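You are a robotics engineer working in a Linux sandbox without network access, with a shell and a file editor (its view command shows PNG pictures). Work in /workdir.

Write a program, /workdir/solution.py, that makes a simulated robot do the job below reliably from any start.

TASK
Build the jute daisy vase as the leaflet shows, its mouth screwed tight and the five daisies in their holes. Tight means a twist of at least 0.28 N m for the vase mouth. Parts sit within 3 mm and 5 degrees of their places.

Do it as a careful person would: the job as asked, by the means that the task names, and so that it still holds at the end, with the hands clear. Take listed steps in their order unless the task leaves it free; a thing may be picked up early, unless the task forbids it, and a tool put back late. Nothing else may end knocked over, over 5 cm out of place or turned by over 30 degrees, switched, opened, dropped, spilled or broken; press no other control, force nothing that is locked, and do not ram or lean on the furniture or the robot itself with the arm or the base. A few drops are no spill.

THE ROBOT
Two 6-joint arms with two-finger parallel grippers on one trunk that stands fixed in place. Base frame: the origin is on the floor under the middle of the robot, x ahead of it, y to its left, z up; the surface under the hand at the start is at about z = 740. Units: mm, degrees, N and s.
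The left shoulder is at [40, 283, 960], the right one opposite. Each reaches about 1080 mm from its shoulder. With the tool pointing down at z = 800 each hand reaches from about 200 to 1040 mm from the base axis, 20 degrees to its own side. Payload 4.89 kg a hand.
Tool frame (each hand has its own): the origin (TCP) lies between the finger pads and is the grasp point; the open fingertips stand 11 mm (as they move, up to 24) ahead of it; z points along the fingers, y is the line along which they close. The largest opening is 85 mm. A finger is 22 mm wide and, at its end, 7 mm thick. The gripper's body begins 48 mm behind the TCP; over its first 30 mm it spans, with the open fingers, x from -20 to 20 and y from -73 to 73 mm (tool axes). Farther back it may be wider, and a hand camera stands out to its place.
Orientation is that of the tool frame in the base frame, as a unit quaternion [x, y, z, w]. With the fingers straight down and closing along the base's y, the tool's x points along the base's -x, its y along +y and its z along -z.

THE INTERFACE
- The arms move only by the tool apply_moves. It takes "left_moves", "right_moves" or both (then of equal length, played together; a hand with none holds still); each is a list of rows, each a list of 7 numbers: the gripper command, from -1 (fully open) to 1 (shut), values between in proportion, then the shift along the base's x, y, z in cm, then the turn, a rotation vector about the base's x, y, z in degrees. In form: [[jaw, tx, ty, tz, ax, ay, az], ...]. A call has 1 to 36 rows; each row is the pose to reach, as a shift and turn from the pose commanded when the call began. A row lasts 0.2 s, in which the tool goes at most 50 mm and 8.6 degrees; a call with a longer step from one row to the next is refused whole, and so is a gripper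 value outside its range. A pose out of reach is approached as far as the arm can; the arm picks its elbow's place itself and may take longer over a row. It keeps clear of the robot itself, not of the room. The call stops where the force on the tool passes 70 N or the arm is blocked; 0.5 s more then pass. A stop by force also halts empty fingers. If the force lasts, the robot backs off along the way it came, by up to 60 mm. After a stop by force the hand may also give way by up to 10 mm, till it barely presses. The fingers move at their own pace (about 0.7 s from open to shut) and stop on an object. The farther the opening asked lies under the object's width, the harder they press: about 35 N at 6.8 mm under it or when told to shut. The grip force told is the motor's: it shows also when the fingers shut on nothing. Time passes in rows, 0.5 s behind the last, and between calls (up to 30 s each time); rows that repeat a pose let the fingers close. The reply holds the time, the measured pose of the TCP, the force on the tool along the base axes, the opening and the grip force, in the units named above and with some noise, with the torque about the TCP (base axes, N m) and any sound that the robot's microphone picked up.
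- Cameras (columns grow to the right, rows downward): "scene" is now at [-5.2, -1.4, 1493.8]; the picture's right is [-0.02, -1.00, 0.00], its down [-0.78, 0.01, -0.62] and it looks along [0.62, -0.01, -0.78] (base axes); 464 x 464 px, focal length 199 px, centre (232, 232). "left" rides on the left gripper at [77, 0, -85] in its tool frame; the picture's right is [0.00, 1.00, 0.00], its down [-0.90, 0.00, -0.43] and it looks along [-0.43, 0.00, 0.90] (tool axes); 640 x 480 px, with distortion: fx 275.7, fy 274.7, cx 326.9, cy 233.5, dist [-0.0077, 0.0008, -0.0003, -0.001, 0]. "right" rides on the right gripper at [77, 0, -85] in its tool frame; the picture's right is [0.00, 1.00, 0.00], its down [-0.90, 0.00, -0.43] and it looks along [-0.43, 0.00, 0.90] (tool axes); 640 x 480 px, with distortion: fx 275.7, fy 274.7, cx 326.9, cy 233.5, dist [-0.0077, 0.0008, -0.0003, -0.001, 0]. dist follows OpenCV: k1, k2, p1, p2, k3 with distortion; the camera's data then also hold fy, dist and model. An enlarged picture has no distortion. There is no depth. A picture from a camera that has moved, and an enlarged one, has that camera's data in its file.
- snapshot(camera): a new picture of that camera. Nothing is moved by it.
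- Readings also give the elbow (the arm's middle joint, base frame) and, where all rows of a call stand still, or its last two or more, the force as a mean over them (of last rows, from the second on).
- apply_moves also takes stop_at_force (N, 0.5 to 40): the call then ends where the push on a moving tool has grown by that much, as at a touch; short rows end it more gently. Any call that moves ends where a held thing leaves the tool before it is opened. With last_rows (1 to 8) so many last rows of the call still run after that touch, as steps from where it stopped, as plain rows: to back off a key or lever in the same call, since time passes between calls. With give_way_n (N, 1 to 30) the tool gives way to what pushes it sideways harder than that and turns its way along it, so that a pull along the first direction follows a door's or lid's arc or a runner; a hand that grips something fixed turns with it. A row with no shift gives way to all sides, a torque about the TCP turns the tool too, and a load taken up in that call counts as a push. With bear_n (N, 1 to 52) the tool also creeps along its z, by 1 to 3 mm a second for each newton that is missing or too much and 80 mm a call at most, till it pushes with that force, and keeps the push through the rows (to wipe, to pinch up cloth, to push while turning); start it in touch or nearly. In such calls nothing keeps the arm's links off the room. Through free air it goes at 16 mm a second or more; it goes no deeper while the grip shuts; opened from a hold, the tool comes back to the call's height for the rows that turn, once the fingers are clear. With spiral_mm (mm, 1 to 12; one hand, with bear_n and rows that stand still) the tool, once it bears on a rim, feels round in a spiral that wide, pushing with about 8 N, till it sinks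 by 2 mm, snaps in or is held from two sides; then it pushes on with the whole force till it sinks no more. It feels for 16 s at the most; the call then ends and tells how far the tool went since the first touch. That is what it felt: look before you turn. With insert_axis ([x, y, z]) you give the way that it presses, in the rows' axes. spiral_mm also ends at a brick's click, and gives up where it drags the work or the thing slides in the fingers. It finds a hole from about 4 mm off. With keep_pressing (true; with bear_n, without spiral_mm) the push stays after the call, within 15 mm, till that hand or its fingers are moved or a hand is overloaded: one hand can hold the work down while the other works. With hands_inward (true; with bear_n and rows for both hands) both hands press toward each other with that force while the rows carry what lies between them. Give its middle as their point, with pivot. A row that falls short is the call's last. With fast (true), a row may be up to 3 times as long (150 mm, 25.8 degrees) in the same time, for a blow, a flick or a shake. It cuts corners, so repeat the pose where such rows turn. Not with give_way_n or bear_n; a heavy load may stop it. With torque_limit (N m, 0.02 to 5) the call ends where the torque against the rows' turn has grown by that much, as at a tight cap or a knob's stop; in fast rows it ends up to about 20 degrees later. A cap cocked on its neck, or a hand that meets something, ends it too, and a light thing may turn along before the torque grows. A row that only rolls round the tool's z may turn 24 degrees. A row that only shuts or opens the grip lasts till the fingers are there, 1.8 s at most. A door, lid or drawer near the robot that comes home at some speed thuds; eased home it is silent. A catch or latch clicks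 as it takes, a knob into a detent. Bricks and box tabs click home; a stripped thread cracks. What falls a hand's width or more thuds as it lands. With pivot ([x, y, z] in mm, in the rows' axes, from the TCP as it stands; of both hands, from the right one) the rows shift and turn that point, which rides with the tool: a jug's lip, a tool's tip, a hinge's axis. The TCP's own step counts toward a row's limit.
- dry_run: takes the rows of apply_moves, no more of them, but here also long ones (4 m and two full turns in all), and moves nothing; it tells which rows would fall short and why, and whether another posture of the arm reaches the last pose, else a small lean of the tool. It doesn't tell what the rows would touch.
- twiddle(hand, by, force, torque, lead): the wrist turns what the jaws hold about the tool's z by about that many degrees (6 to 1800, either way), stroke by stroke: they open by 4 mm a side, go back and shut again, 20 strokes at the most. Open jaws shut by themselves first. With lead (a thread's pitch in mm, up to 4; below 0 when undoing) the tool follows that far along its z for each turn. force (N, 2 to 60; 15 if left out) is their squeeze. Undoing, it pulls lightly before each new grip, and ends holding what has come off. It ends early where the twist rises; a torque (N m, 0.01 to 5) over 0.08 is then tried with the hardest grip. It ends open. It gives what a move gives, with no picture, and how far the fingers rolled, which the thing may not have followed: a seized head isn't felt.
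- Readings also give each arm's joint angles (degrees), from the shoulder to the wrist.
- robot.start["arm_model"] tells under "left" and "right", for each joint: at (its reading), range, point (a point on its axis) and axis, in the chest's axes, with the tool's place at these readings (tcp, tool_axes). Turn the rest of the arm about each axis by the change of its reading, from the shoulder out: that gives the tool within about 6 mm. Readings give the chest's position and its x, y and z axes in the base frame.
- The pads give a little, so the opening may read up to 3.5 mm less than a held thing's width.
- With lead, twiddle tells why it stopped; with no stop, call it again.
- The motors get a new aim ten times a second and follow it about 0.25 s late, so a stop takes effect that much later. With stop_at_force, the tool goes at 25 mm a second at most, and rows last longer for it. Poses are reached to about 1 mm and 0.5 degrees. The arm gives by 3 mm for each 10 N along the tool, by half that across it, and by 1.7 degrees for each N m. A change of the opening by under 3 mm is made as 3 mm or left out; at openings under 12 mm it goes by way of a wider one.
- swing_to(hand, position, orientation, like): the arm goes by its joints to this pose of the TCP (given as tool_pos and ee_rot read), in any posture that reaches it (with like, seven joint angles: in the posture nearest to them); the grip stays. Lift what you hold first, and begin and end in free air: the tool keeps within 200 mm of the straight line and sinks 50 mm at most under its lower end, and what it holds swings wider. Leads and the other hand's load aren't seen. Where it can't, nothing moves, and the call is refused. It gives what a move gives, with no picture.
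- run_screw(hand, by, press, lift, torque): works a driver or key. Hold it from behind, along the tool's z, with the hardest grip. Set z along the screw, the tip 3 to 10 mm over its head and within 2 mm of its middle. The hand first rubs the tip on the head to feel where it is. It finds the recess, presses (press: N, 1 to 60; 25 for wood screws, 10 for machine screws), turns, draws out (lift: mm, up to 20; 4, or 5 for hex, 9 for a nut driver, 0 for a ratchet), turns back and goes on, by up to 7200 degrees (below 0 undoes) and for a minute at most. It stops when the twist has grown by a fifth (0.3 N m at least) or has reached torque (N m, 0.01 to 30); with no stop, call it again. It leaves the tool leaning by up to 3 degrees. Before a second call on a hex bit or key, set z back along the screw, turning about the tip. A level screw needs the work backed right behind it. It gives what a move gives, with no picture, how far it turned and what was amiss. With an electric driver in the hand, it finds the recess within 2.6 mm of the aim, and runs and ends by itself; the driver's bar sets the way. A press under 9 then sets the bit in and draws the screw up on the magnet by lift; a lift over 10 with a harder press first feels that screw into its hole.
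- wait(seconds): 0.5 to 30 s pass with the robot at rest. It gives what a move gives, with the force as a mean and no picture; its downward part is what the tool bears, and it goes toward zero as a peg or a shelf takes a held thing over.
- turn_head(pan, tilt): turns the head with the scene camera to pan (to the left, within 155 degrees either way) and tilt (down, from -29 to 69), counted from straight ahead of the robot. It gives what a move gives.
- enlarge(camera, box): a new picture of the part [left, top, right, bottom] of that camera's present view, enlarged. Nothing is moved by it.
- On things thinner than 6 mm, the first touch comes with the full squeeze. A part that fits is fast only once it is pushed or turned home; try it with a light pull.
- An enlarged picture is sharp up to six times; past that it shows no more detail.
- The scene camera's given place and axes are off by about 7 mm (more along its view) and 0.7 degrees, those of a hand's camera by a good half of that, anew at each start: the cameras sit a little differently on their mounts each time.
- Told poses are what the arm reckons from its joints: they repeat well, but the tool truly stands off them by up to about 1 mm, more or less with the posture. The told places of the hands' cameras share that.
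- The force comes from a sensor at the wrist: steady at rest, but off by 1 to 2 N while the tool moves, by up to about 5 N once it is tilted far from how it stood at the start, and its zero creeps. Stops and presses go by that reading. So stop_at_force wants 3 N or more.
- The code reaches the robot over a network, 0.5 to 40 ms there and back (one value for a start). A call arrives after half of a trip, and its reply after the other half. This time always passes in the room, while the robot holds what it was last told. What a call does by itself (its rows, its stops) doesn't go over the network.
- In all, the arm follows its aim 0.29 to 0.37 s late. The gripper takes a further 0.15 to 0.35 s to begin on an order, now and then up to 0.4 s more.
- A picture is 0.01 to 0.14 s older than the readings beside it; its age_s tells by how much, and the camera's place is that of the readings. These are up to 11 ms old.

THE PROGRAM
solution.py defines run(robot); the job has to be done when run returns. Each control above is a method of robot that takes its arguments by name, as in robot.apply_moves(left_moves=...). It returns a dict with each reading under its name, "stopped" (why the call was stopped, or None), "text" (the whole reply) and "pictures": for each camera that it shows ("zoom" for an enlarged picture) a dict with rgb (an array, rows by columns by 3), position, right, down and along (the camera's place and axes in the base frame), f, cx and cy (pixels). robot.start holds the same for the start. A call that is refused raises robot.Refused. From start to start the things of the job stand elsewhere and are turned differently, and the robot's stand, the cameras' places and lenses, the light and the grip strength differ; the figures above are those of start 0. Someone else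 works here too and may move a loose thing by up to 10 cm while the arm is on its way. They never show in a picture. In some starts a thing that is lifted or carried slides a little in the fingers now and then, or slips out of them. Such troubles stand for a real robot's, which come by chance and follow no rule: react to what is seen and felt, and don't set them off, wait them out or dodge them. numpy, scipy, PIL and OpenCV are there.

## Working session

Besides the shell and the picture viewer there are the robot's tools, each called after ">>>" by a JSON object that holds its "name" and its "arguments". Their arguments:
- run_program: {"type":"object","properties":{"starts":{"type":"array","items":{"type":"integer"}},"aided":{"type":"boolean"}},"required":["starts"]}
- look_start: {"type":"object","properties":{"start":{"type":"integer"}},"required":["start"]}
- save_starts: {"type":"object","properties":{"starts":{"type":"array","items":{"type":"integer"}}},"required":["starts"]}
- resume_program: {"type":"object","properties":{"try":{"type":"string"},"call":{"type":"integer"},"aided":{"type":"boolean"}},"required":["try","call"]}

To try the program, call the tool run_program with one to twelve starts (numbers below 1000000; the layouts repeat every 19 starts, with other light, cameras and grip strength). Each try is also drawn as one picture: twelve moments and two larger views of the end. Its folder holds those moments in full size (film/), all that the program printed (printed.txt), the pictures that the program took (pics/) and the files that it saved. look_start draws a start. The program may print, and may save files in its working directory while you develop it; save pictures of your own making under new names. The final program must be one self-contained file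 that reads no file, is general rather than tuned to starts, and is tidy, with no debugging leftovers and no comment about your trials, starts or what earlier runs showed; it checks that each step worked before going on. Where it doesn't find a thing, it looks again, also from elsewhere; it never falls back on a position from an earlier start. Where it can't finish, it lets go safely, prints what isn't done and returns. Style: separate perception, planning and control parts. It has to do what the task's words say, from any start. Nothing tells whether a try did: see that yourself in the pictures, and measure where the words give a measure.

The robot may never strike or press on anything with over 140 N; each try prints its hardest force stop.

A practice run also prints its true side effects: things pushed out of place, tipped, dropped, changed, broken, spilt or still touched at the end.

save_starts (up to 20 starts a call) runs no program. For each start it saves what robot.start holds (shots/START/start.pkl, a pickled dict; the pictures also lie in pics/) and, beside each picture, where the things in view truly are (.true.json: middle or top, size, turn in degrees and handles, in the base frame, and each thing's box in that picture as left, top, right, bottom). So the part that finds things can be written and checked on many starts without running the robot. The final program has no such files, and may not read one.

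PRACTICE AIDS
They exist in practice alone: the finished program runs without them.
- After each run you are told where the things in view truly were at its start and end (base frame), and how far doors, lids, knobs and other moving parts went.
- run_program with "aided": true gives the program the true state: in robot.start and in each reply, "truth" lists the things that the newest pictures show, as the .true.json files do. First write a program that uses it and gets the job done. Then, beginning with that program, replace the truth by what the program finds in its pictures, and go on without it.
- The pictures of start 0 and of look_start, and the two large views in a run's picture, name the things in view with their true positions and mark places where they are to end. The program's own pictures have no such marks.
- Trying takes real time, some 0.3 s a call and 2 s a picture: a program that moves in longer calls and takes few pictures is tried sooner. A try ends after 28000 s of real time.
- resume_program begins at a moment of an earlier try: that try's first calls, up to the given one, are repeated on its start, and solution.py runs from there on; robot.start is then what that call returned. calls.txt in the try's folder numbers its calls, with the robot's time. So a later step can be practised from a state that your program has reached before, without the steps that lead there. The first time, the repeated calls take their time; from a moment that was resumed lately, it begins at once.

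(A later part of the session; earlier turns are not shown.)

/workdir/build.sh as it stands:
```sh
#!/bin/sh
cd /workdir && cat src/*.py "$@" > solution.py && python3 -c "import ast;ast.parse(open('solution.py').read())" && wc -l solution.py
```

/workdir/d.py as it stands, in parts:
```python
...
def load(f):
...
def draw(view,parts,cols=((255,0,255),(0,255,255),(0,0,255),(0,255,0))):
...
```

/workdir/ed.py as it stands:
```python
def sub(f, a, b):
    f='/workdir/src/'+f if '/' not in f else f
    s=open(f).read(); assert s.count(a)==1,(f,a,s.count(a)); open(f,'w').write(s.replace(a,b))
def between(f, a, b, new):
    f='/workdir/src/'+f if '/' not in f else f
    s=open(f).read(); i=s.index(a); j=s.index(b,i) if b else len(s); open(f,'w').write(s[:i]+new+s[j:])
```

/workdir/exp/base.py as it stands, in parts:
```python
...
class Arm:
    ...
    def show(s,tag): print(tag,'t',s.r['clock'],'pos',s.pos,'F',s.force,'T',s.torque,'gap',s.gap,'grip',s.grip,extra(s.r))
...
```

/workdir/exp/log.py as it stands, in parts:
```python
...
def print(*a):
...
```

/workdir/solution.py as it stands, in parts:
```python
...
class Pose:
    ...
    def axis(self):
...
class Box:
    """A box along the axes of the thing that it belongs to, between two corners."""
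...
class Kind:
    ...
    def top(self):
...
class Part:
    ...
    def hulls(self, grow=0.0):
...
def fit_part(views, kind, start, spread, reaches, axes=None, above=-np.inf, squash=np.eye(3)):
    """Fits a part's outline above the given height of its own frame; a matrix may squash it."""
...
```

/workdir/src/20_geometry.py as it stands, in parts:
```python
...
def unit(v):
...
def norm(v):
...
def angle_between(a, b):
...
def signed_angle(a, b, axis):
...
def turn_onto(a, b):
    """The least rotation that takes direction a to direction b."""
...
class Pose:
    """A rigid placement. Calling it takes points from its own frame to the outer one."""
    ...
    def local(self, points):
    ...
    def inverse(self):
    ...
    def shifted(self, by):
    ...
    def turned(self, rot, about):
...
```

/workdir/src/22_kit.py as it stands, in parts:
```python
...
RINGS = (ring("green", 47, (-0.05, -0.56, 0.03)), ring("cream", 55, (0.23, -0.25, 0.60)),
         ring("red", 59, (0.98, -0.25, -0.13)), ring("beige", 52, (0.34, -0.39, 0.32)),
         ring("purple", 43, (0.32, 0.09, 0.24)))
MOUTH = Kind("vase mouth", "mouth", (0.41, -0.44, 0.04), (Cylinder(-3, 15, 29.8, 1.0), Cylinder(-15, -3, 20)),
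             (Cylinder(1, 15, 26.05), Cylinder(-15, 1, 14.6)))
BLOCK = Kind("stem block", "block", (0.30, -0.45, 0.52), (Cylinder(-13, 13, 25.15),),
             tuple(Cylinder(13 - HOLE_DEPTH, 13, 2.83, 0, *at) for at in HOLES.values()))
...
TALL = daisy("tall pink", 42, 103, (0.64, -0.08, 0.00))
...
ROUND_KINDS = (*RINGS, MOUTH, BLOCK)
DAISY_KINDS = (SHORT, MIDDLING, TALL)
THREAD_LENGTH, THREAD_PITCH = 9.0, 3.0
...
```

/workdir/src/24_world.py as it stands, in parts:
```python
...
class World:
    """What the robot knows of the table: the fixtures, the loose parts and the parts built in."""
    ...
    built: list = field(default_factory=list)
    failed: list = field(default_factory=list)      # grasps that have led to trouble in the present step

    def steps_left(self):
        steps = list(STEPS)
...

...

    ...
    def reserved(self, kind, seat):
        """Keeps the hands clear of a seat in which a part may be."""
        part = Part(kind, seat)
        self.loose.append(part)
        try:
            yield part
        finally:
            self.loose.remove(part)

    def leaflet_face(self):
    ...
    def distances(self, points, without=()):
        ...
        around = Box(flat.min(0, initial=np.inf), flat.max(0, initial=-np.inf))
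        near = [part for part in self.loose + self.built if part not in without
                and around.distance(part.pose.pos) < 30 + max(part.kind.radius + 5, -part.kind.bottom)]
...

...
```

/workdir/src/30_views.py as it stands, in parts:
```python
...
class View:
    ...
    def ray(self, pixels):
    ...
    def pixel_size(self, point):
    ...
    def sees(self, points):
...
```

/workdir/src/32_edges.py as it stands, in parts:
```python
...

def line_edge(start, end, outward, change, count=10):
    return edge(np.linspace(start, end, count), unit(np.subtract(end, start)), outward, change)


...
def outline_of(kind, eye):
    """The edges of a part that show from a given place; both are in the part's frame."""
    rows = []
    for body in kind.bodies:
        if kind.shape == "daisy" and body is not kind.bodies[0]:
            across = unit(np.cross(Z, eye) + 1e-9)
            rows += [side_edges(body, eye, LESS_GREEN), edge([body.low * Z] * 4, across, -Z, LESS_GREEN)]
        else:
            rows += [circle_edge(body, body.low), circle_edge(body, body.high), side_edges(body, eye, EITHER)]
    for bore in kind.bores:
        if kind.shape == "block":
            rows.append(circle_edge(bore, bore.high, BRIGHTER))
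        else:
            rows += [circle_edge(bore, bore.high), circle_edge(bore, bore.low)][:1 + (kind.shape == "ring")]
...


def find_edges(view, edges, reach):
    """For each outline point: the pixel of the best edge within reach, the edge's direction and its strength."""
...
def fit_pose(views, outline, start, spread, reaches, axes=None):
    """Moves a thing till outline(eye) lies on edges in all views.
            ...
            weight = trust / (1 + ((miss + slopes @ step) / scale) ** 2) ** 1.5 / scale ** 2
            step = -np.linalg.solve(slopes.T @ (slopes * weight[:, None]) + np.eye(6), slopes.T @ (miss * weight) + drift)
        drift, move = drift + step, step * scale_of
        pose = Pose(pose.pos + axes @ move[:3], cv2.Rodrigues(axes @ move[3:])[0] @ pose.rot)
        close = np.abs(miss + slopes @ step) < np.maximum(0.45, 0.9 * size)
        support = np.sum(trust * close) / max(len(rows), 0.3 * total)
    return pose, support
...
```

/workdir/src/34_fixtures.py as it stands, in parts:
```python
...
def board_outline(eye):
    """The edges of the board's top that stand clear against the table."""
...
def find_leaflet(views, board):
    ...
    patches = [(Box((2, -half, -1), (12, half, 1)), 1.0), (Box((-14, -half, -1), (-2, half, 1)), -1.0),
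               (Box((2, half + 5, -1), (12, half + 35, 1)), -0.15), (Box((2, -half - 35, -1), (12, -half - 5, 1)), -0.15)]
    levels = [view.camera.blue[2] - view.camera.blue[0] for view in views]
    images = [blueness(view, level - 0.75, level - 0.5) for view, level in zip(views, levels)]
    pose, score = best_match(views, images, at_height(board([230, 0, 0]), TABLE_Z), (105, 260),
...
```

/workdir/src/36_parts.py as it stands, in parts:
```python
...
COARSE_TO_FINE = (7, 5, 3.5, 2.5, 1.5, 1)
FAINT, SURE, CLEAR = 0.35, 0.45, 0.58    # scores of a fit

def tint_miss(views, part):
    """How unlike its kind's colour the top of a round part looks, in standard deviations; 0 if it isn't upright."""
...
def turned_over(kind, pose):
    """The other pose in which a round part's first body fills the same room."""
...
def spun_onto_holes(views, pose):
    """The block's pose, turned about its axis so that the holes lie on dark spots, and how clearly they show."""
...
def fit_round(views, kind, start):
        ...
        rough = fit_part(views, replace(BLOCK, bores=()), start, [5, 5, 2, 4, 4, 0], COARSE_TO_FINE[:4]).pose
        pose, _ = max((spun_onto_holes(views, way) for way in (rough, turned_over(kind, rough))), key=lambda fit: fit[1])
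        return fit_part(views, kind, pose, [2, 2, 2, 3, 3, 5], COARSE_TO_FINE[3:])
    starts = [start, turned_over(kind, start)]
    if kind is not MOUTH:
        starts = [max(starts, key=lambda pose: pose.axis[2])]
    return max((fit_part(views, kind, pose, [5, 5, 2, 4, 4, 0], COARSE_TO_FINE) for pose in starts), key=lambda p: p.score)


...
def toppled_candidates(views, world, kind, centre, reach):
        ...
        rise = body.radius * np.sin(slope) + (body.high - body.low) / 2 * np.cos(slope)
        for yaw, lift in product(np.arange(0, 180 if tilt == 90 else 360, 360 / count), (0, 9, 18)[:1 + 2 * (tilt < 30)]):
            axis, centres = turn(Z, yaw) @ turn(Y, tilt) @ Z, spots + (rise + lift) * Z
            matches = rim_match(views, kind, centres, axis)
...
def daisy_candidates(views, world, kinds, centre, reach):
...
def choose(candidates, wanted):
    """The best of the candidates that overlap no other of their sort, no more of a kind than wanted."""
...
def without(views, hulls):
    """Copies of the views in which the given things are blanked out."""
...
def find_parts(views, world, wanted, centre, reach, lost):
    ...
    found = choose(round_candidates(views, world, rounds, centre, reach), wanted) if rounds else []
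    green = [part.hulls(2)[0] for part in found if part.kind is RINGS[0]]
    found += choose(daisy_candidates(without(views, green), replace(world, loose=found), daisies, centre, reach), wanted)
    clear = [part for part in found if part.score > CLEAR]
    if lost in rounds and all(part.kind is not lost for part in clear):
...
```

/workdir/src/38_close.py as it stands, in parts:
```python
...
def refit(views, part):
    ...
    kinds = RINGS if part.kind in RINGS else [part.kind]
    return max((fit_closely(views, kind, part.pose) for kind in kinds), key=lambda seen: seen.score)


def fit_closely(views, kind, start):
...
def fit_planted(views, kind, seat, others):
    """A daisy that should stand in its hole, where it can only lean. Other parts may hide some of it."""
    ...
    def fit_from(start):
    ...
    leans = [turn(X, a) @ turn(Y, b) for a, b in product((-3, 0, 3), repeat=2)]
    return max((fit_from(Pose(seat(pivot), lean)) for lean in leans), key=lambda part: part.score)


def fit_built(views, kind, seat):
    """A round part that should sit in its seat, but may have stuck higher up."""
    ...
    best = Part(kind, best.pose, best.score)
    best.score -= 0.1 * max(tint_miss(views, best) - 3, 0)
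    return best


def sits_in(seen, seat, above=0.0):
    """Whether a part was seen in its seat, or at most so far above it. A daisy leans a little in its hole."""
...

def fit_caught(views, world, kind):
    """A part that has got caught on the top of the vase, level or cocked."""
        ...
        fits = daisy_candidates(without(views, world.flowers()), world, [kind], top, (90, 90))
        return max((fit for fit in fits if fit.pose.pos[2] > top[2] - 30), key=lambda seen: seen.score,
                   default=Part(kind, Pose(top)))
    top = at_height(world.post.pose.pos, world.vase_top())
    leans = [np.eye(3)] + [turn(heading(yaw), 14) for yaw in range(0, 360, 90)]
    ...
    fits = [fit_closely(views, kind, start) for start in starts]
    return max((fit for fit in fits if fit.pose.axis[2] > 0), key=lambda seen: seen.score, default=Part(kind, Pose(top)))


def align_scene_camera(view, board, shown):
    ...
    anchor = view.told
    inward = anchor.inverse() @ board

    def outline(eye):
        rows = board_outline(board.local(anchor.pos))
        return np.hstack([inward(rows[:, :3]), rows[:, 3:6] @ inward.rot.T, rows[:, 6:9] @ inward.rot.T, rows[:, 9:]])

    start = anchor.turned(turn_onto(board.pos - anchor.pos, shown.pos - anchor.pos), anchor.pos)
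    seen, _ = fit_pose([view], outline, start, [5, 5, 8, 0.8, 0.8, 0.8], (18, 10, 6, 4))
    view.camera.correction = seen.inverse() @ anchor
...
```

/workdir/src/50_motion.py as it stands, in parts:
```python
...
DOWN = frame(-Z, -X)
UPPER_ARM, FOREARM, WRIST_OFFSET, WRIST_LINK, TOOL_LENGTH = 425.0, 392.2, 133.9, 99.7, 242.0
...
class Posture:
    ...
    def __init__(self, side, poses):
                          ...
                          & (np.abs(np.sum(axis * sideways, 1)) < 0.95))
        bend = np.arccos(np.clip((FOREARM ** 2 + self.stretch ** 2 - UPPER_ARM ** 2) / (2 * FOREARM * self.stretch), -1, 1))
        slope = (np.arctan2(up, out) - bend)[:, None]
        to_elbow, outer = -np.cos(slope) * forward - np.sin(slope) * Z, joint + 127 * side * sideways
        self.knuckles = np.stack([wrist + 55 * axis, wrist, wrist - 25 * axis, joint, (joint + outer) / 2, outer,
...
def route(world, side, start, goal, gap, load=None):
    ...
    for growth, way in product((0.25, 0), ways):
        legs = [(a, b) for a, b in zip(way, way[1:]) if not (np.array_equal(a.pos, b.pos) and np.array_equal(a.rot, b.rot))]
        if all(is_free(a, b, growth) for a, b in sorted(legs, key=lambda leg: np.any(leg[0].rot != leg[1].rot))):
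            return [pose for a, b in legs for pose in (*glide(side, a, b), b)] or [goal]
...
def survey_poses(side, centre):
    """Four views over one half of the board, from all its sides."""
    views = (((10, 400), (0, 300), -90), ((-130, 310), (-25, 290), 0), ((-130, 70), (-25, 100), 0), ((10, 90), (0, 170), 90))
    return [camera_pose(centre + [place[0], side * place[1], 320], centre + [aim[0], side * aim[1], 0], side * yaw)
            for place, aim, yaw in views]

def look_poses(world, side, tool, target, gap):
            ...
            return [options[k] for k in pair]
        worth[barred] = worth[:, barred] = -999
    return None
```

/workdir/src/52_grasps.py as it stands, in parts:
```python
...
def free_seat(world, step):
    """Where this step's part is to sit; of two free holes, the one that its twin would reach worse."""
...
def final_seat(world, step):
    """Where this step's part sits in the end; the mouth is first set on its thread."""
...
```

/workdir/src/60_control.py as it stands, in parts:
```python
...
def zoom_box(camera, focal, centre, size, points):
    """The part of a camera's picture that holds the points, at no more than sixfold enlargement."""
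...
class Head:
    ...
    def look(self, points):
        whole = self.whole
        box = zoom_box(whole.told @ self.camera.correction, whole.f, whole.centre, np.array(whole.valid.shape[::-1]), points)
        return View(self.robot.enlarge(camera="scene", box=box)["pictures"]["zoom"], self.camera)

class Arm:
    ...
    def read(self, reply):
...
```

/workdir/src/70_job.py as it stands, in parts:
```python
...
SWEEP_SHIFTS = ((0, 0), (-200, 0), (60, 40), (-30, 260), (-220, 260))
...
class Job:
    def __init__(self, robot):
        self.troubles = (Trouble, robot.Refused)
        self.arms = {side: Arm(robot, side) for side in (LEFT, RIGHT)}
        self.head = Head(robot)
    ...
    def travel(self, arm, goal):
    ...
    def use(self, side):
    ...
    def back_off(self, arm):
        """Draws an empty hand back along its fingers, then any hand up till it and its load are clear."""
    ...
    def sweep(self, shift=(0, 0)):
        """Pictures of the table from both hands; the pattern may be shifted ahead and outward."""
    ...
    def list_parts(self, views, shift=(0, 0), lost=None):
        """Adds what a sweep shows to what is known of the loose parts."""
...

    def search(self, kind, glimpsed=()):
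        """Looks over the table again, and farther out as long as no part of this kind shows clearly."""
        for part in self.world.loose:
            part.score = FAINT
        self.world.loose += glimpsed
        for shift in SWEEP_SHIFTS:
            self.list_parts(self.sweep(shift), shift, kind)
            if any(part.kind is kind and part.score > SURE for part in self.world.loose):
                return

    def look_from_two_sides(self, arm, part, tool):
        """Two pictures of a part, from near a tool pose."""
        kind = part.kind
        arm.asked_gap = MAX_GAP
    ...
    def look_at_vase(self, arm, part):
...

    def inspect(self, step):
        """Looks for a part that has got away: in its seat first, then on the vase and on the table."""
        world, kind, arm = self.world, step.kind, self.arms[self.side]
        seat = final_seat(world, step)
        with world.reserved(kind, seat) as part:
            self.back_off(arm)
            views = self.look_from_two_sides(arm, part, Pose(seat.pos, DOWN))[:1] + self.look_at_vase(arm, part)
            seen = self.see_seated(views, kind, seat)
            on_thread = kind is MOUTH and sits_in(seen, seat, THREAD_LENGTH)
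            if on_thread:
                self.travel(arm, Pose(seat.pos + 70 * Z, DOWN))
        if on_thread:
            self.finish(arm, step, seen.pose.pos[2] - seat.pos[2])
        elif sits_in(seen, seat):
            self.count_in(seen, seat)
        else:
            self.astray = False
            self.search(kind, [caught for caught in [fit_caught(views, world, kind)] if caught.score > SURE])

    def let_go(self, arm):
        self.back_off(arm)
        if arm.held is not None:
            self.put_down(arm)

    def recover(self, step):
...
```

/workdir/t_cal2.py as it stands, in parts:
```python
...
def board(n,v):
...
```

```bash
cd /workdir; cat d.py; ls runs/043_start14/*fit_built*; cat > t.py <<'EOF'
from d import *
import glob
ims=[]
for f in sorted(glob.glob('runs/043_start14/*fit_built*'))[:3:2]:
    (views,kind,seat),r,t=load(f)
    for v in views:
        ims.append(draw(v,[r]))
        print(f[-22:],v.camera.name,v.rgb.shape,round(tint_miss([v],r),1))
ims=[cv2.resize(i,(480,400)) for i in ims]
cv2.imwrite('v.png',np.vstack([np.hstack(ims[:3]),np.hstack(ims[3:6])]))
EOF
export OMP_NUM_THREADS=1; python t.py
```

```text
# dev helpers: load the dev build without running
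import pickle,sys,glob,os,subprocess
src=''.join(open(f).read() for f in sorted(glob.glob('/workdir/src/*.py')))
exec(compile(src,'all','exec'))
_l=open('/workdir/exp/log.py').read()
exec(_l[_l.index('_KINDS ='):_l.index('_RESUME = None')])
np.set_printoptions(precision=2, suppress=True, linewidth=200)
def load(f):
    a,r,t=pickle.load(open(f,'rb')); return _unpack(a),_unpack(r),t
def draw(view,parts,cols=((255,0,255),(0,255,255),(0,0,255),(0,255,0))):
    im=np.ascontiguousarray((view.rgb*(0.55+0.45*view.valid[...,None]))[...,::-1].astype(np.uint8))
    for p,c in zip(parts,list(cols)*9):
        e=outline_of(p.kind,p.pose.local(view.pose.pos))
        for q in view.project(p.pose(e[:,:3])): cv2.circle(im,tuple(int(v*16) for v in np.clip(q,-9e3,9e3)),16,c,-1,cv2.LINE_AA,4)
    return im
from mont import mont
unpack=_unpack
def state(f):
    w,side,cams=pickle.load(open(f,"rb")); return _unpack(w)
import json
def picture(f):
    j=json.load(open(f[:-4]+'.json')); j['rgb']=cv2.imread(f)[...,::-1]; return j
def cams(f):
    c=pickle.load(open(f,"rb"))[2]; return {k:Camera(k,_unpack(v[0]),v[1]) for k,v in c.items()}
runs/043_start14/d042_fit_built4.pkl
runs/043_start14/d068_fit_built9.pkl
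runs/043_start14/d075_fit_built10.pkl
runs/043_start14/d100_fit_built15.pkl
runs/043_start14/d107_fit_built16.pkl
14/d042_fit_built4.pkl right (480, 640, 3) 5.7
14/d042_fit_built4.pkl right (480, 640, 3) 5.5
14/d042_fit_built4.pkl scene (464, 464, 3) 4.8
4/d075_fit_built10.pkl left (480, 640, 3) 3.5
4/d075_fit_built10.pkl left (480, 640, 3) 3.4
4/d075_fit_built10.pkl scene (464, 464, 3) 2.7
```

View /workdir/v.png

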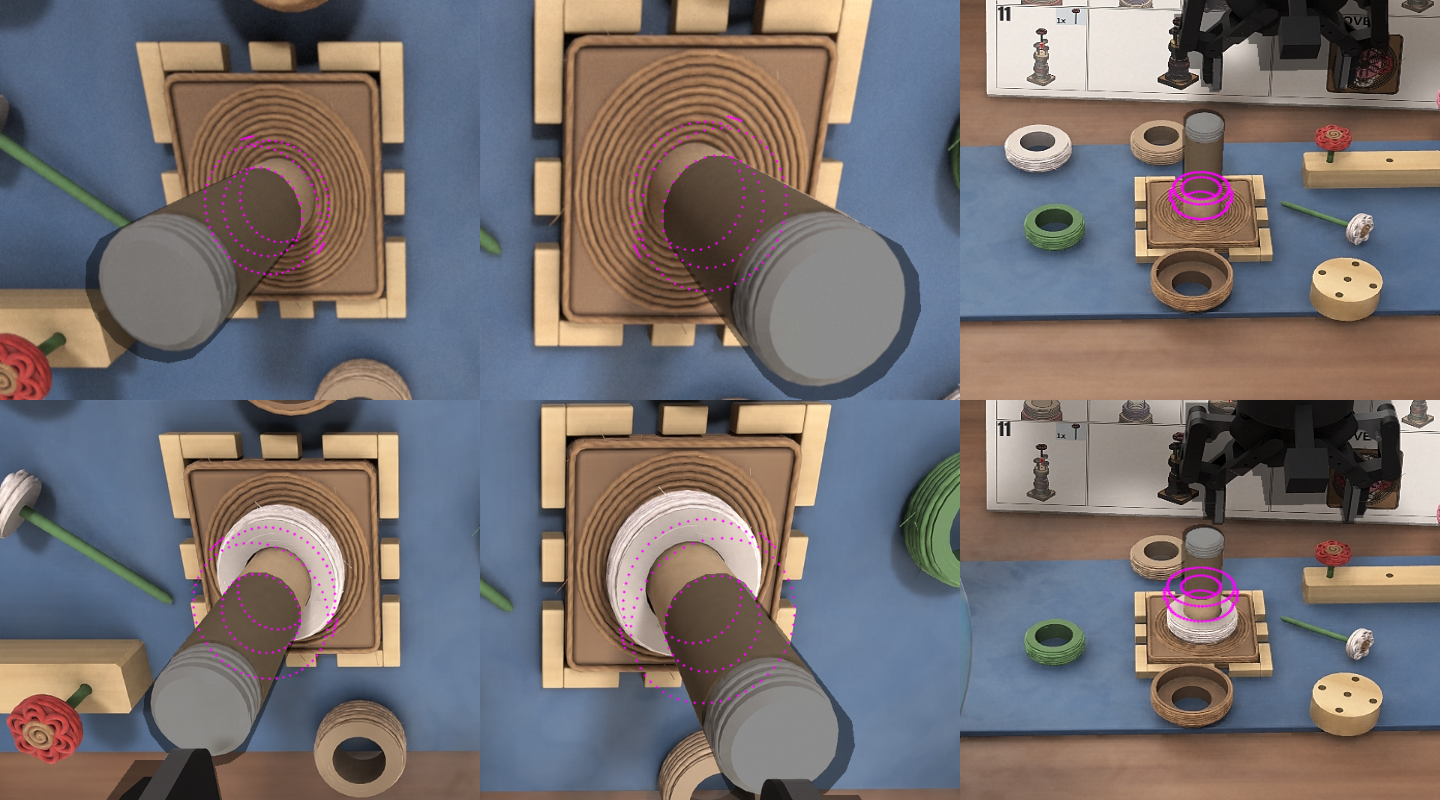

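```bash
cd /workdir && cat > t_seat.py <<'EOF'
from d import *
import glob
from multiprocessing import Pool
def one(f):
    (views,kind,seat),r,t=load(f)
    w={'stem':'five','vase':'vase m'}.get(kind.name.split()[0],kind.name.split()[0])
    T=[x for x in t or [] if x['name'].startswith(w)]
    there=bool(T) and norm(np.array(T[0]['centre'])-seat.pos)<5
    rows=[]
    def row(k,s,truth):
        p=fit_built(views,k,s); m=tint_miss(views,p)
        rows.append((f,k.name,truth,p.score+0.1*max(m-3,0),m,p.pose.pos[2]-s.pos[2],norm((p.pose.pos-s.pos)[:2]),len(views)))
    if T: row(kind,seat,there)
    if there and kind in RINGS[:4]: row(RINGS[RINGS.index(kind)+1],seat.shifted(19*Z),False)
    if there and kind is RINGS[4]: row(MOUTH,seat.shifted(25*Z),False)
    if there and kind is MOUTH: row(BLOCK,seat.shifted(14*Z),False)
    return rows
fs=sorted(sum([glob.glob('runs/%s_start*/d*fit_built*'%a) for a in sys.argv[1:]],[]))
with Pool(2) as p: R=sum(p.map(one,fs),[])
pickle.dump(R,open('seat.pkl','wb'))
for k in ROUND_KINDS:
    for truth in (True,False):
        a=np.array([r[3:7] for r in R if r[1]==k.name and r[2]==truth])
        if len(a): print(k.name,truth,len(a),'raw',np.percentile(a[:,0],[0,5,50,95,100]),'miss',np.percentile(a[:,1],[0,5,50,95,100]),'dz',np.percentile(a[:,2],[0,5,95,100]),'xy',a[:,3].max().round(1))
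EOF
export OMP_NUM_THREADS=1; time python t_seat.py 036 037 042 043
```

```text
green ring True 41 raw [0.58 0.69 0.78 0.84 0.86] miss [0.44 0.52 1.51 2.41 3.06] dz [-2.11 -1.51  3.32  3.83] xy 0.9
green ring False 2 raw [0.64 0.64 0.66 0.67 0.67] miss [5.45 5.47 5.62 5.77 5.79] dz [8.56 8.6  9.26 9.29] xy 0.3
cream ring True 41 raw [0.56 0.66 0.8  0.88 0.91] miss [0.33 0.42 1.18 2.09 2.43] dz [-1.36 -1.21  1.62  2.36] xy 1.1
cream ring False 44 raw [0.36 0.38 0.47 0.54 0.56] miss [3.12 4.18 5.6  6.94 9.  ] dz [-3.68 -3.47 10.61 13.76] xy 0.5
red ring True 42 raw [0.64 0.68 0.77 0.86 0.89] miss [0.31 0.45 1.36 2.34 3.28] dz [-1.79 -0.99  3.56  8.52] xy 1.2
red ring False 43 raw [0.17 0.18 0.28 0.39 0.48] miss [0.97 3.29 5.69 9.   9.  ] dz [-5.58 -3.93 12.55 15.24] xy 0.6
beige ring True 40 raw [0.61 0.64 0.77 0.9  0.9 ] miss [0.3  0.38 1.49 2.38 2.63] dz [-2.31 -1.96  2.05  3.1 ] xy 1.1
beige ring False 43 raw [0.15 0.19 0.25 0.33 0.35] miss [5.24 6.51 9.   9.   9.  ] dz [-2.1  -0.73  7.38  9.27] xy 0.5
purple ring True 40 raw [0.59 0.62 0.73 0.83 0.85] miss [0.71 0.77 1.58 2.5  2.86] dz [-2.58 -1.74  2.81  4.87] xy 0.8
purple ring False 40 raw [0.16 0.21 0.26 0.39 0.39] miss [6.84 8.9  9.   9.   9.  ] dz [-5.55 -3.75 10.91 11.92] xy 0.3
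vase mouth True 35 raw [0.58 0.63 0.7  0.79 0.82] miss [0.33 0.41 1.19 2.07 2.63] dz [-1.58 -1.16  1.48  1.66] xy 1.6
vase mouth False 40 raw [0.22 0.24 0.32 0.42 0.45] miss [1.94 2.21 4.46 9.   9.12] dz [-2.58 -1.87 10.59 16.9 ] xy 1.8
stem block True 38 raw [0.61 0.65 0.8  0.97 0.98] miss [0.35 0.48 1.1  2.57 3.94] dz [-3.54 -2.1   1.31  4.18] xy 3.4
stem block False 35 raw [0.2  0.23 0.26 0.32 0.34] miss [3.56 3.95 4.92 5.9  6.01] dz [-2.58 -1.82  7.77  8.87] xy 0.9
real	0m28.364s
user	0m52.990s
sys	0m0.231s
```

```bash
cd /workdir && cat > t_seat2.py <<'EOF'
from d import *
import glob
from multiprocessing import Pool
def one(f):
    (views,kind,seat,others),r,t=load(f)
    T=[x for x in t or [] if x['name'].startswith(kind.name.split()[0])]
    mid=seat((kind.top+kind.bottom)/2*Z)
    there=any(norm(np.array(x['centre'])-mid)<7 for x in T)
    rows=[(f,kind.name,there,r.score,r.pose.pos[2]-seat.pos[2],norm((r.pose.pos-seat.pos)[:2]),angle_between(r.pose.axis,Z),len(views))]
    if there and kind is not TALL:
        blk=[p for p in others if p.kind is BLOCK][0]
        w=World(Pose(),blk,built=others+[r]); st=w.steps_left()[0]; s=free_seat(w,st)
        p=fit_planted(views,st.kind,s,w.built)
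        if np.mean([v.sees(s.pos[None])[0] for v in views])>0.4: rows.append((f,st.kind.name,False,p.score,p.pose.pos[2]-s.pos[2],norm((p.pose.pos-s.pos)[:2]),angle_between(p.pose.axis,Z),-len(views)))
    return rows
fs=sorted(sum([glob.glob('runs/%s_start*/d*fit_planted*'%a) for a in sys.argv[1:]],[]))
with Pool(2) as p: R=sum(p.map(one,fs),[])
for k in DAISY_KINDS:
    for truth in (True,False):
        a=np.array([r[3:7] for r in R if r[1]==k.name and r[2]==truth])
        if len(a): print(k.name,truth,len(a),'score',np.percentile(a[:,0],[0,5,50,95,100]),'dz',np.percentile(a[:,1],[0,100]),'xy',a[:,2].max().round(1),'lean',a[:,3].max().round(1))
for r in R:
    if (r[2] and r[3]<0.5) or (not r[2] and (r[3]>0.38 or r[7]>0)): print(r[0][5:],r[1],r[2],np.array(r[3:]))
EOF
export OMP_NUM_THREADS=1; time python t_seat2.py 036 037 042
```

```text
numpy/_core/fromnumeric.py:3860: RuntimeWarning: Mean of empty slice.
  return _methods._mean(a, axis=axis, dtype=dtype,
numpy/_core/_methods.py:144: RuntimeWarning: invalid value encountered in scalar divide
  ret = ret.dtype.type(ret / rcount)
numpy/_core/fromnumeric.py:3860: RuntimeWarning: Mean of empty slice.
  return _methods._mean(a, axis=axis, dtype=dtype,
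numpy/_core/_methods.py:144: RuntimeWarning: invalid value encountered in scalar divide
  ret = ret.dtype.type(ret / rcount)
multiprocessing.pool.RemoteTraceback: 
"""
Traceback (most recent call last):
  File "/workdir/t_seat2.py", line 13, in one
    p=fit_planted(views,st.kind,s,w.built)
  File "all", line 1141, in fit_planted
  File "all", line 1141, in <genexpr>
  File "all", line 1137, in fit_from
  File "all", line 606, in fit_pose
  File "all", line 575, in find_edges
ValueError: arange: cannot compute length
"""

The above exception was the direct cause of the following exception:

Traceback (most recent call last):
  File "/workdir/t_seat2.py", line 17, in <module>
    with Pool(2) as p: R=sum(p.map(one,fs),[])
                             ~~~~~^^^^^^^^
ValueError: arange: cannot compute length

real	0m20.727s
user	0m36.900s
sys	0m0.241s
```

```bash
cd /workdir && python - <<'EOF'
from ed import *
sub('src/32_edges.py','''        rows = []
        for view in views:
            edges = outline(pose.local(view.pose.pos))
            edges = np.hstack([pose(edges[:, :3]), edges[:, 3:6] @ pose.rot.T, edges[:, 6:9] @ pose.rot.T, edges[:, 9:]])
            found, tangents, strength = find_edges(view, edges, reach)
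            across = unit(np.cross(view.ray(found), view.ray(found + tangents)))
            points = edges[:, :3]
            rows.append(np.column_stack([across @ axes, np.cross(points - pose.pos, across) @ axes,
                                         np.sum(across * (points - view.pose.pos), 1), view.pixel_size(points), strength]))
        rows = np.vstack(rows)
''','''        rows = [np.zeros((0, 9))]
        for view in views:
            edges = placed_edges(pose, outline(pose.local(view.pose.pos)))
            if len(edges) == 0:
                continue
            found, tangents, strength = find_edges(view, edges, reach)
            across, points = unit(np.cross(view.ray(found), view.ray(found + tangents))), edges[:, :3]
            miss = np.sum(across * (points - view.pose.pos), 1)
            rows.append(np.column_stack([across @ axes, np.cross(points - pose.pos, across) @ axes,
                                         miss, view.pixel_size(points), strength]))
        rows = np.vstack(rows)
''')
sub('src/32_edges.py','max(len(rows), 0.3 * total)','max(len(rows), 0.3 * total, 1)')
sub('src/32_edges.py','''def line_edge(''','''def placed_edges(pose, edges):
    return np.hstack([pose(edges[:, :3]), edges[:, 3:6] @ pose.rot.T, edges[:, 6:9] @ pose.rot.T, edges[:, 9:]])


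def line_edge(''')
sub('src/32_edges.py','''            step = -np.linalg.solve(slopes.T @ (slopes * weight[:, None]) + np.eye(6), slopes.T @ (miss * weight) + drift)
''','''            stiffness = slopes.T @ (slopes * weight[:, None]) + np.eye(6)
            step = -np.linalg.solve(stiffness, slopes.T @ (miss * weight) + drift)
''')
sub('src/38_close.py','''    inward = anchor.inverse() @ board

    def outline(eye):
        rows = board_outline(board.local(anchor.pos))
        return np.hstack([inward(rows[:, :3]), rows[:, 3:6] @ inward.rot.T, rows[:, 6:9] @ inward.rot.T, rows[:, 9:]])

    start = anchor.turned(turn_onto(board.pos - anchor.pos, shown.pos - anchor.pos), anchor.pos)
    seen, _ = fit_pose([view], outline, start,''','''    outline = placed_edges(anchor.inverse() @ board, board_outline(board.local(anchor.pos)))
    start = anchor.turned(turn_onto(board.pos - anchor.pos, shown.pos - anchor.pos), anchor.pos)
    seen, _ = fit_pose([view], lambda eye: outline, start,''')
EOF
export OMP_NUM_THREADS=1; time python t_seat2.py 036 037 042
```

```text
short red daisy True 68 score [0.55 0.59 0.65 0.73 0.77] dz [-1.33  0.68] xy 3.2 lean 4.4
short red daisy False 36 score [0.08 0.12 0.26 0.37 0.39] dz [-1.56  0.91] xy 4.4 lean 6.0
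middling white daisy True 66 score [0.47 0.57 0.68 0.77 0.78] dz [-1.    0.73] xy 5.9 lean 5.3
middling white daisy False 68 score [0.   0.03 0.17 0.31 0.36] dz [-0.69  0.99] xy 7.7 lean 6.8
tall pink daisy True 34 score [0.4  0.47 0.57 0.69 0.72] dz [-0.86  0.58] xy 6.0 lean 3.9
tall pink daisy False 34 score [0.16 0.17 0.23 0.33 0.38] dz [-0.99  1.07] xy 7.8 lean 5.1
036_start19/d393_fit_planted86.pkl tall pink daisy False [ 0.38  0.86  7.76  5.01 -2.  ]
036_start20/d286_fit_planted50.pkl short red daisy False [ 0.39 -0.28  3.43  4.8  -2.  ]
036_start21/d431_fit_planted93.pkl tall pink daisy True [ 0.48 -0.68  5.22  3.29  2.  ]
036_start24/d434_fit_planted86.pkl middling white daisy False [0.32 0.23 2.91 2.66 3.  ]
036_start24/d516_fit_planted106.pkl tall pink daisy False [0.32 0.23 4.9  3.19 3.  ]
036_start24/d568_fit_planted119.pkl tall pink daisy True [0.46 0.33 5.64 3.64 2.  ]
036_start37/d404_fit_planted89.pkl middling white daisy True [ 0.47 -0.67  1.74  1.61  2.  ]
036_start37/d436_fit_planted100.pkl tall pink daisy True [ 0.47 -0.09  3.63  2.37  2.  ]
037_start29/d476_fit_planted94.pkl tall pink daisy True [0.5  0.58 4.29 2.75 2.  ]
037_start56/d257_fit_planted43.pkl short red daisy False [ 0.18 -0.28  0.08  0.09  3.  ]
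042_start164/d362_fit_planted78.pkl middling white daisy False [0.25 0.12 3.7  3.33 3.  ]
042_start167/d412_fit_planted91.pkl tall pink daisy True [ 0.4  -0.86  4.47  2.91  2.  ]
real	0m24.917s
user	0m48.062s
sys	0m0.164s
```

```bash
cd /workdir && python - <<'EOF'
from ed import *
# world: reserve list
sub('src/24_world.py','''    failed: list = field(default_factory=list)      # grasps that have led to trouble in the present step
''','''    failed: list = field(default_factory=list)      # grasps that have led to trouble in the present step
    unsure: list = field(default_factory=list)      # parts that may or may not be in their seats
''')
sub('src/24_world.py','''        self.loose.append(part)
        try:
            yield part
        finally:
            self.loose.remove(part)
''','''        self.unsure.append(part)
        try:
            yield part
        finally:
            self.unsure.remove(part)
''')
sub('src/24_world.py','for part in self.loose + self.built if part not in without','for part in self.loose + self.built + self.unsure if part not in without')
sub('src/38_close.py','''    best.score -= 0.1 * max(tint_miss(views, best) - 3, 0)
''','''    best.score -= 0.2 * max(tint_miss(views, best) - 3, 0)
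''')
between('src/38_close.py','def sits_in(','def fit_caught(','''def sits_in(seen, seat, above=0.0, doubt=0.0):
    """Whether a part was seen in its seat, or at most so far above it. With doubt, a fainter fit will do."""
    off, kind = seat.local(seen.pose.pos), seen.kind
    spin = signed_angle(seat.rot[:, 0], seen.pose.rot[:, 0], Z)
    limits = {"daisy": (0.44, 9, 4, 8), "ring": (0.5, 6, 10, 10)}
    least, aside, high, lean = limits.get(kind.shape, (0.5, 4, 3, 6))
    return (seen.score > least - doubt and -6 < off[2] < above + high and norm(off[:2]) < aside
            and angle_between(seen.pose.axis, Z) < lean and (kind is not BLOCK or abs(spin) < 3.5))


''')
EOF
cat ed.py; grep -n -A12 "def sits_in" src/38_close.py; python - <<'EOF'
import pickle,numpy as np
R=pickle.load(open('/workdir/seat.pkl','rb'))
for truth in (True,False):
    s=sorted((round(r[3]-0.2*max(r[4]-3,0),2),r[1],round(r[5],1)) for r in R if r[2]==truth)
    print(truth,[(float(a),b,float(c)) for a,b,c in (s[:6] if truth else s[-10:])])
EOF
```

```text
def sub(f, a, b):
    f='/workdir/src/'+f if '/' not in f else f
    s=open(f).read(); assert s.count(a)==1,(f,a,s.count(a)); open(f,'w').write(s.replace(a,b))
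def between(f, a, b, new):
    f='/workdir/src/'+f if '/' not in f else f
    s=open(f).read(); i=s.index(a); j=s.index(b,i) if b else len(s); open(f,'w').write(s[:i]+new+s[j:])
127:def sits_in(seen, seat, above=0.0, doubt=0.0):
128-    """Whether a part was seen in its seat, or at most so far above it. With doubt, a fainter fit will do."""
129-    off, kind = seat.local(seen.pose.pos), seen.kind
130-    spin = signed_angle(seat.rot[:, 0], seen.pose.rot[:, 0], Z)
131-    limits = {"daisy": (0.44, 9, 4, 8), "ring": (0.5, 6, 10, 10)}
132-    least, aside, high, lean = limits.get(kind.shape, (0.5, 4, 3, 6))
133-    return (seen.score > least - doubt and -6 < off[2] < above + high and norm(off[:2]) < aside
134-            and angle_between(seen.pose.axis, Z) < lean and (kind is not BLOCK or abs(spin) < 3.5))
135-
136-
137-def fit_caught(views, world, kind):
138-    """A part that has got caught on the top of the vase, level or cocked."""
139-    if kind.shape == "daisy":
True [(0.56, 'cream ring', -0.1), (0.56, 'cream ring', 2.1), (0.57, 'stem block', -0.6), (0.58, 'green ring', 2.1), (0.58, 'vase mouth', -1.0), (0.59, 'purple ring', -0.2)]
False [(0.27, 'vase mouth', -1.3), (0.29, 'cream ring', 11.1), (0.29, 'vase mouth', -1.0), (0.29, 'vase mouth', 6.2), (0.3, 'vase mouth', 0.8), (0.31, 'vase mouth', 4.7), (0.31, 'vase mouth', 5.3), (0.32, 'vase mouth', 6.3), (0.33, 'vase mouth', 4.9), (0.34, 'cream ring', 13.8)]
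```

```bash
cd /workdir && python - <<'EOF'
from ed import *
between('70_job.py','    def search(self, kind','    def look_from_two_sides','''    def search(self, kind, glimpsed=()):
        """Looks over the table again, and farther out till all parts of this kind show. Tells whether they do."""
        for part in self.world.loose:
            part.score = FAINT
        self.world.loose += glimpsed
        wanted = sum(step.kind is kind for step in self.world.steps_left())
        for shift in SWEEP_SHIFTS:
            self.list_parts(self.sweep(shift), shift, kind)
            if sum(part.kind is kind and part.score > SURE for part in self.world.loose) >= wanted:
                return True
        return False

''')
between('70_job.py','    def inspect(self, step):','    def let_go','''    def inspect(self, step):
        """Looks for a part that has got away: in its seat first, then on the vase and on the table.

        If it shows only faintly in its seat, it counts as being there when it is nowhere else.
        """
        world, kind, arm = self.world, step.kind, self.arms[self.side]
        seat, above = final_seat(world, step), THREAD_LENGTH * (kind is MOUTH)
        with world.reserved(kind, seat) as part:
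            self.back_off(arm)
            views = self.look_from_two_sides(arm, part, Pose(seat.pos, DOWN))[:1] + self.look_at_vase(arm, part)
            seen = self.see_seated(views, kind, seat)
            if not sits_in(seen, seat, above):
                caught = fit_caught(views, replace(world, unsure=[]), kind)
                if self.search(kind, [caught] * (caught.score > SURE)) or not sits_in(seen, seat, above, 0.15):
                    self.astray = False
                    return
            if kind is MOUTH:
                self.travel(self.use(arm.side), Pose(seat.pos + 70 * Z, DOWN))
        if kind is MOUTH:
            self.finish(arm, step, seen.pose.pos[2] - seat.pos[2])
        else:
            self.count_in(seen, seat)

''')
sub('70_job.py','''        self.troubles = (Trouble, robot.Refused)
''','''        self.troubles = (Trouble, robot.Refused, ValueError)    # the last: pictures that give a fit nothing to go on
''')
EOF
grep -n "def count_in" -A6 src/70_job.py; awk 'length>120{print FILENAME":"FNR": "length}' src/*.py
```

```text
342:    def count_in(self, seen, seat):
343-        pos = at_height(seen.pose.pos, seat.pos[2])
344-        axis = seen.pose.axis if seen.kind.shape == "daisy" else Z
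345-        self.world.built.append(Part(seen.kind, Pose(pos, frame(axis, seen.pose.rot[:, 0]))))
346-        self.astray, self.world.failed = False, []
347-
348-    def finish(self, arm, step, rise=THREAD_LENGTH):
src/34_fixtures.py:55: 122
src/36_parts.py:85: 121
src/36_parts.py:90: 123
src/36_parts.py:146: 122
src/36_parts.py:307: 121
src/38_close.py:148: 121
src/50_motion.py:36: 124
src/50_motion.py:135: 124
src/50_motion.py:189: 125
src/60_control.py:36: 125
```

```bash
cd /workdir && python - <<'EOF'
from ed import *
sub('34_fixtures.py','''               (Box((2, half + 5, -1), (12, half + 35, 1)), -0.15), (Box((2, -half - 35, -1), (12, -half - 5, 1)), -0.15)]
''','''               (Box((2, half + 5, -1), (12, half + 35, 1)), -0.15),
               (Box((2, -half - 35, -1), (12, -half - 5, 1)), -0.15)]
''')
sub('36_parts.py','''        pose, _ = max((spun_onto_holes(views, way) for way in (rough, turned_over(kind, rough))), key=lambda fit: fit[1])
        return fit_part(views, kind, pose, [2, 2, 2, 3, 3, 5], COARSE_TO_FINE[3:])
''','''        ways = [spun_onto_holes(views, way) for way in (rough, turned_over(kind, rough))]
        return fit_part(views, kind, max(ways, key=lambda way: way[1])[0], [2, 2, 2, 3, 3, 5], COARSE_TO_FINE[3:])
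''')
sub('36_parts.py','''    return max((fit_part(views, kind, pose, [5, 5, 2, 4, 4, 0], COARSE_TO_FINE) for pose in starts), key=lambda p: p.score)
''','''    return best_of(fit_part(views, kind, pose, [5, 5, 2, 4, 4, 0], COARSE_TO_FINE) for pose in starts)
''')
sub('36_parts.py','''def tint_miss(''','''def best_of(parts, default=None):
    return max(parts, key=lambda part: part.score, default=default)


def tint_miss(''')
sub('36_parts.py','''        for yaw, lift in product(np.arange(0, 180 if tilt == 90 else 360, 360 / count), (0, 9, 18)[:1 + 2 * (tilt < 30)]):
''','''        yaws = np.arange(0, 180 if tilt == 90 else 360, 360 / count)
        for yaw, lift in product(yaws, (0, 9, 18) if tilt < 30 else (0,)):
''')
sub('36_parts.py','''    green = [part.hulls(2)[0] for part in found if part.kind is RINGS[0]]
    found += choose(daisy_candidates(without(views, green), replace(world, loose=found), daisies, centre, reach), wanted)
''','''    no_green_ring = without(views, [part.hulls(2)[0] for part in found if part.kind is RINGS[0]])
    found += choose(daisy_candidates(no_green_ring, replace(world, loose=found), daisies, centre, reach), wanted)
''')
sub('38_close.py','''    return max((fit_closely(views, kind, part.pose) for kind in kinds), key=lambda seen: seen.score)
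''','''    return best_of(fit_closely(views, kind, part.pose) for kind in kinds)
''')
sub('38_close.py','''    return max((fit_from(Pose(seat(pivot), lean)) for lean in leans), key=lambda part: part.score)
''','''    return best_of(fit_from(Pose(seat(pivot), lean)) for lean in leans)
''')
sub('38_close.py','''        return max((fit for fit in fits if fit.pose.pos[2] > top[2] - 30), key=lambda seen: seen.score,
                   default=Part(kind, Pose(top)))
''','''        return best_of((fit for fit in fits if fit.pose.pos[2] > top[2] - 30), Part(kind, Pose(top)))
''')
sub('38_close.py','''    return max((fit for fit in fits if fit.pose.axis[2] > 0), key=lambda seen: seen.score, default=Part(kind, Pose(top)))
''','''    return best_of((fit for fit in fits if fit.pose.axis[2] > 0), Part(kind, Pose(top)))
''')
sub('50_motion.py','''        bend = np.arccos(np.clip((FOREARM ** 2 + self.stretch ** 2 - UPPER_ARM ** 2) / (2 * FOREARM * self.stretch), -1, 1))
        slope = (np.arctan2(up, out) - bend)[:, None]
''','''        cosine = (FOREARM ** 2 + self.stretch ** 2 - UPPER_ARM ** 2) / (2 * FOREARM * self.stretch)
        slope = (np.arctan2(up, out) - np.arccos(np.clip(cosine, -1, 1)))[:, None]
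''')
sub('50_motion.py','''        legs = [(a, b) for a, b in zip(way, way[1:]) if not (np.array_equal(a.pos, b.pos) and np.array_equal(a.rot, b.rot))]
''','''        legs = [(a, b) for a, b in zip(way, way[1:]) if np.any(a.pos != b.pos) or np.any(a.rot != b.rot)]
''')
sub('50_motion.py','''    views = (((10, 400), (0, 300), -90), ((-130, 310), (-25, 290), 0), ((-130, 70), (-25, 100), 0), ((10, 90), (0, 170), 90))
''','''    views = (((10, 400), (0, 300), -90), ((-130, 310), (-25, 290), 0),
             ((-130, 70), (-25, 100), 0), ((10, 90), (0, 170), 90))
''')
sub('50_motion.py','''        worth[barred] = worth[:, barred] = -999
    return None

''','''        worth[barred] = worth[:, barred] = -999
    return None


''')
sub('60_control.py','''        whole = self.whole
        box = zoom_box(whole.told @ self.camera.correction, whole.f, whole.centre, np.array(whole.valid.shape[::-1]), points)
''','''        whole, size = self.whole, np.array(self.whole.valid.shape[::-1])
        box = zoom_box(whole.told @ self.camera.correction, whole.f, whole.centre, size, points)
''')
EOF
cat > t_lint.py <<'EOF'
import ast,re,collections,sys
s=open('/workdir/solution.py').read(); t=ast.parse(s)
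words=collections.Counter(re.findall(r'[A-Za-z_]\w*',s))
names=set()
for n in ast.walk(t):
    if isinstance(n,(ast.FunctionDef,ast.ClassDef)): names.add(n.name)
    if isinstance(n,(ast.Import,ast.ImportFrom)): names|={(a.asname or a.name) for a in n.names}
    if isinstance(n,ast.Name) and isinstance(n.ctx,ast.Store): names.add(n.id)
    if isinstance(n,ast.Attribute) and isinstance(n.ctx,ast.Store): names.add(n.attr)
print('once:',[n for n in names if words[n]==1])
for f in ast.walk(t):
    if isinstance(f,ast.FunctionDef):
        loads={n.id for n in ast.walk(f) if isinstance(n,ast.Name) and isinstance(n.ctx,ast.Load)}
        st={n.id for n in ast.walk(f) if isinstance(n,ast.Name) and isinstance(n.ctx,ast.Store)}|{a.arg for a in f.args.args}
        u=st-loads-{'_','self'}
        if u: print(f.name,'unused',u)
L=s.split('\n')
print('long:',[i+1 for i,l in enumerate(L) if len(l)>120])
for i,l in enumerate(L):
    if re.match(r'(def |class |@|# =====)',l) and i>3 and L[i-1]=='' and (L[i-2]!='' or L[i-3]=='') and not L[i-2].startswith('# ==='): print('blank',i+1,l[:40])
EOF
./build.sh && python t_lint.py
```

```text
2293 solution.py
once: ['__matmul__', '__call__']
long: []
blank 19 # ======================================
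```

```bash
cd /workdir && echo "" >> src/10_head.py && ./build.sh && python t_lint.py; export OMP_NUM_THREADS=1; python t_fp.py runs/043_start14/d022_find_parts1.pkl 2>&1 | tail -16 | cut -c1-160; ./build.sh exp/log.py
```

```text
2294 solution.py
once: ['__matmul__', '__call__']
long: []
043_start14/d022_ old  | new  6/6 8s rss 260
2395 solution.py
```

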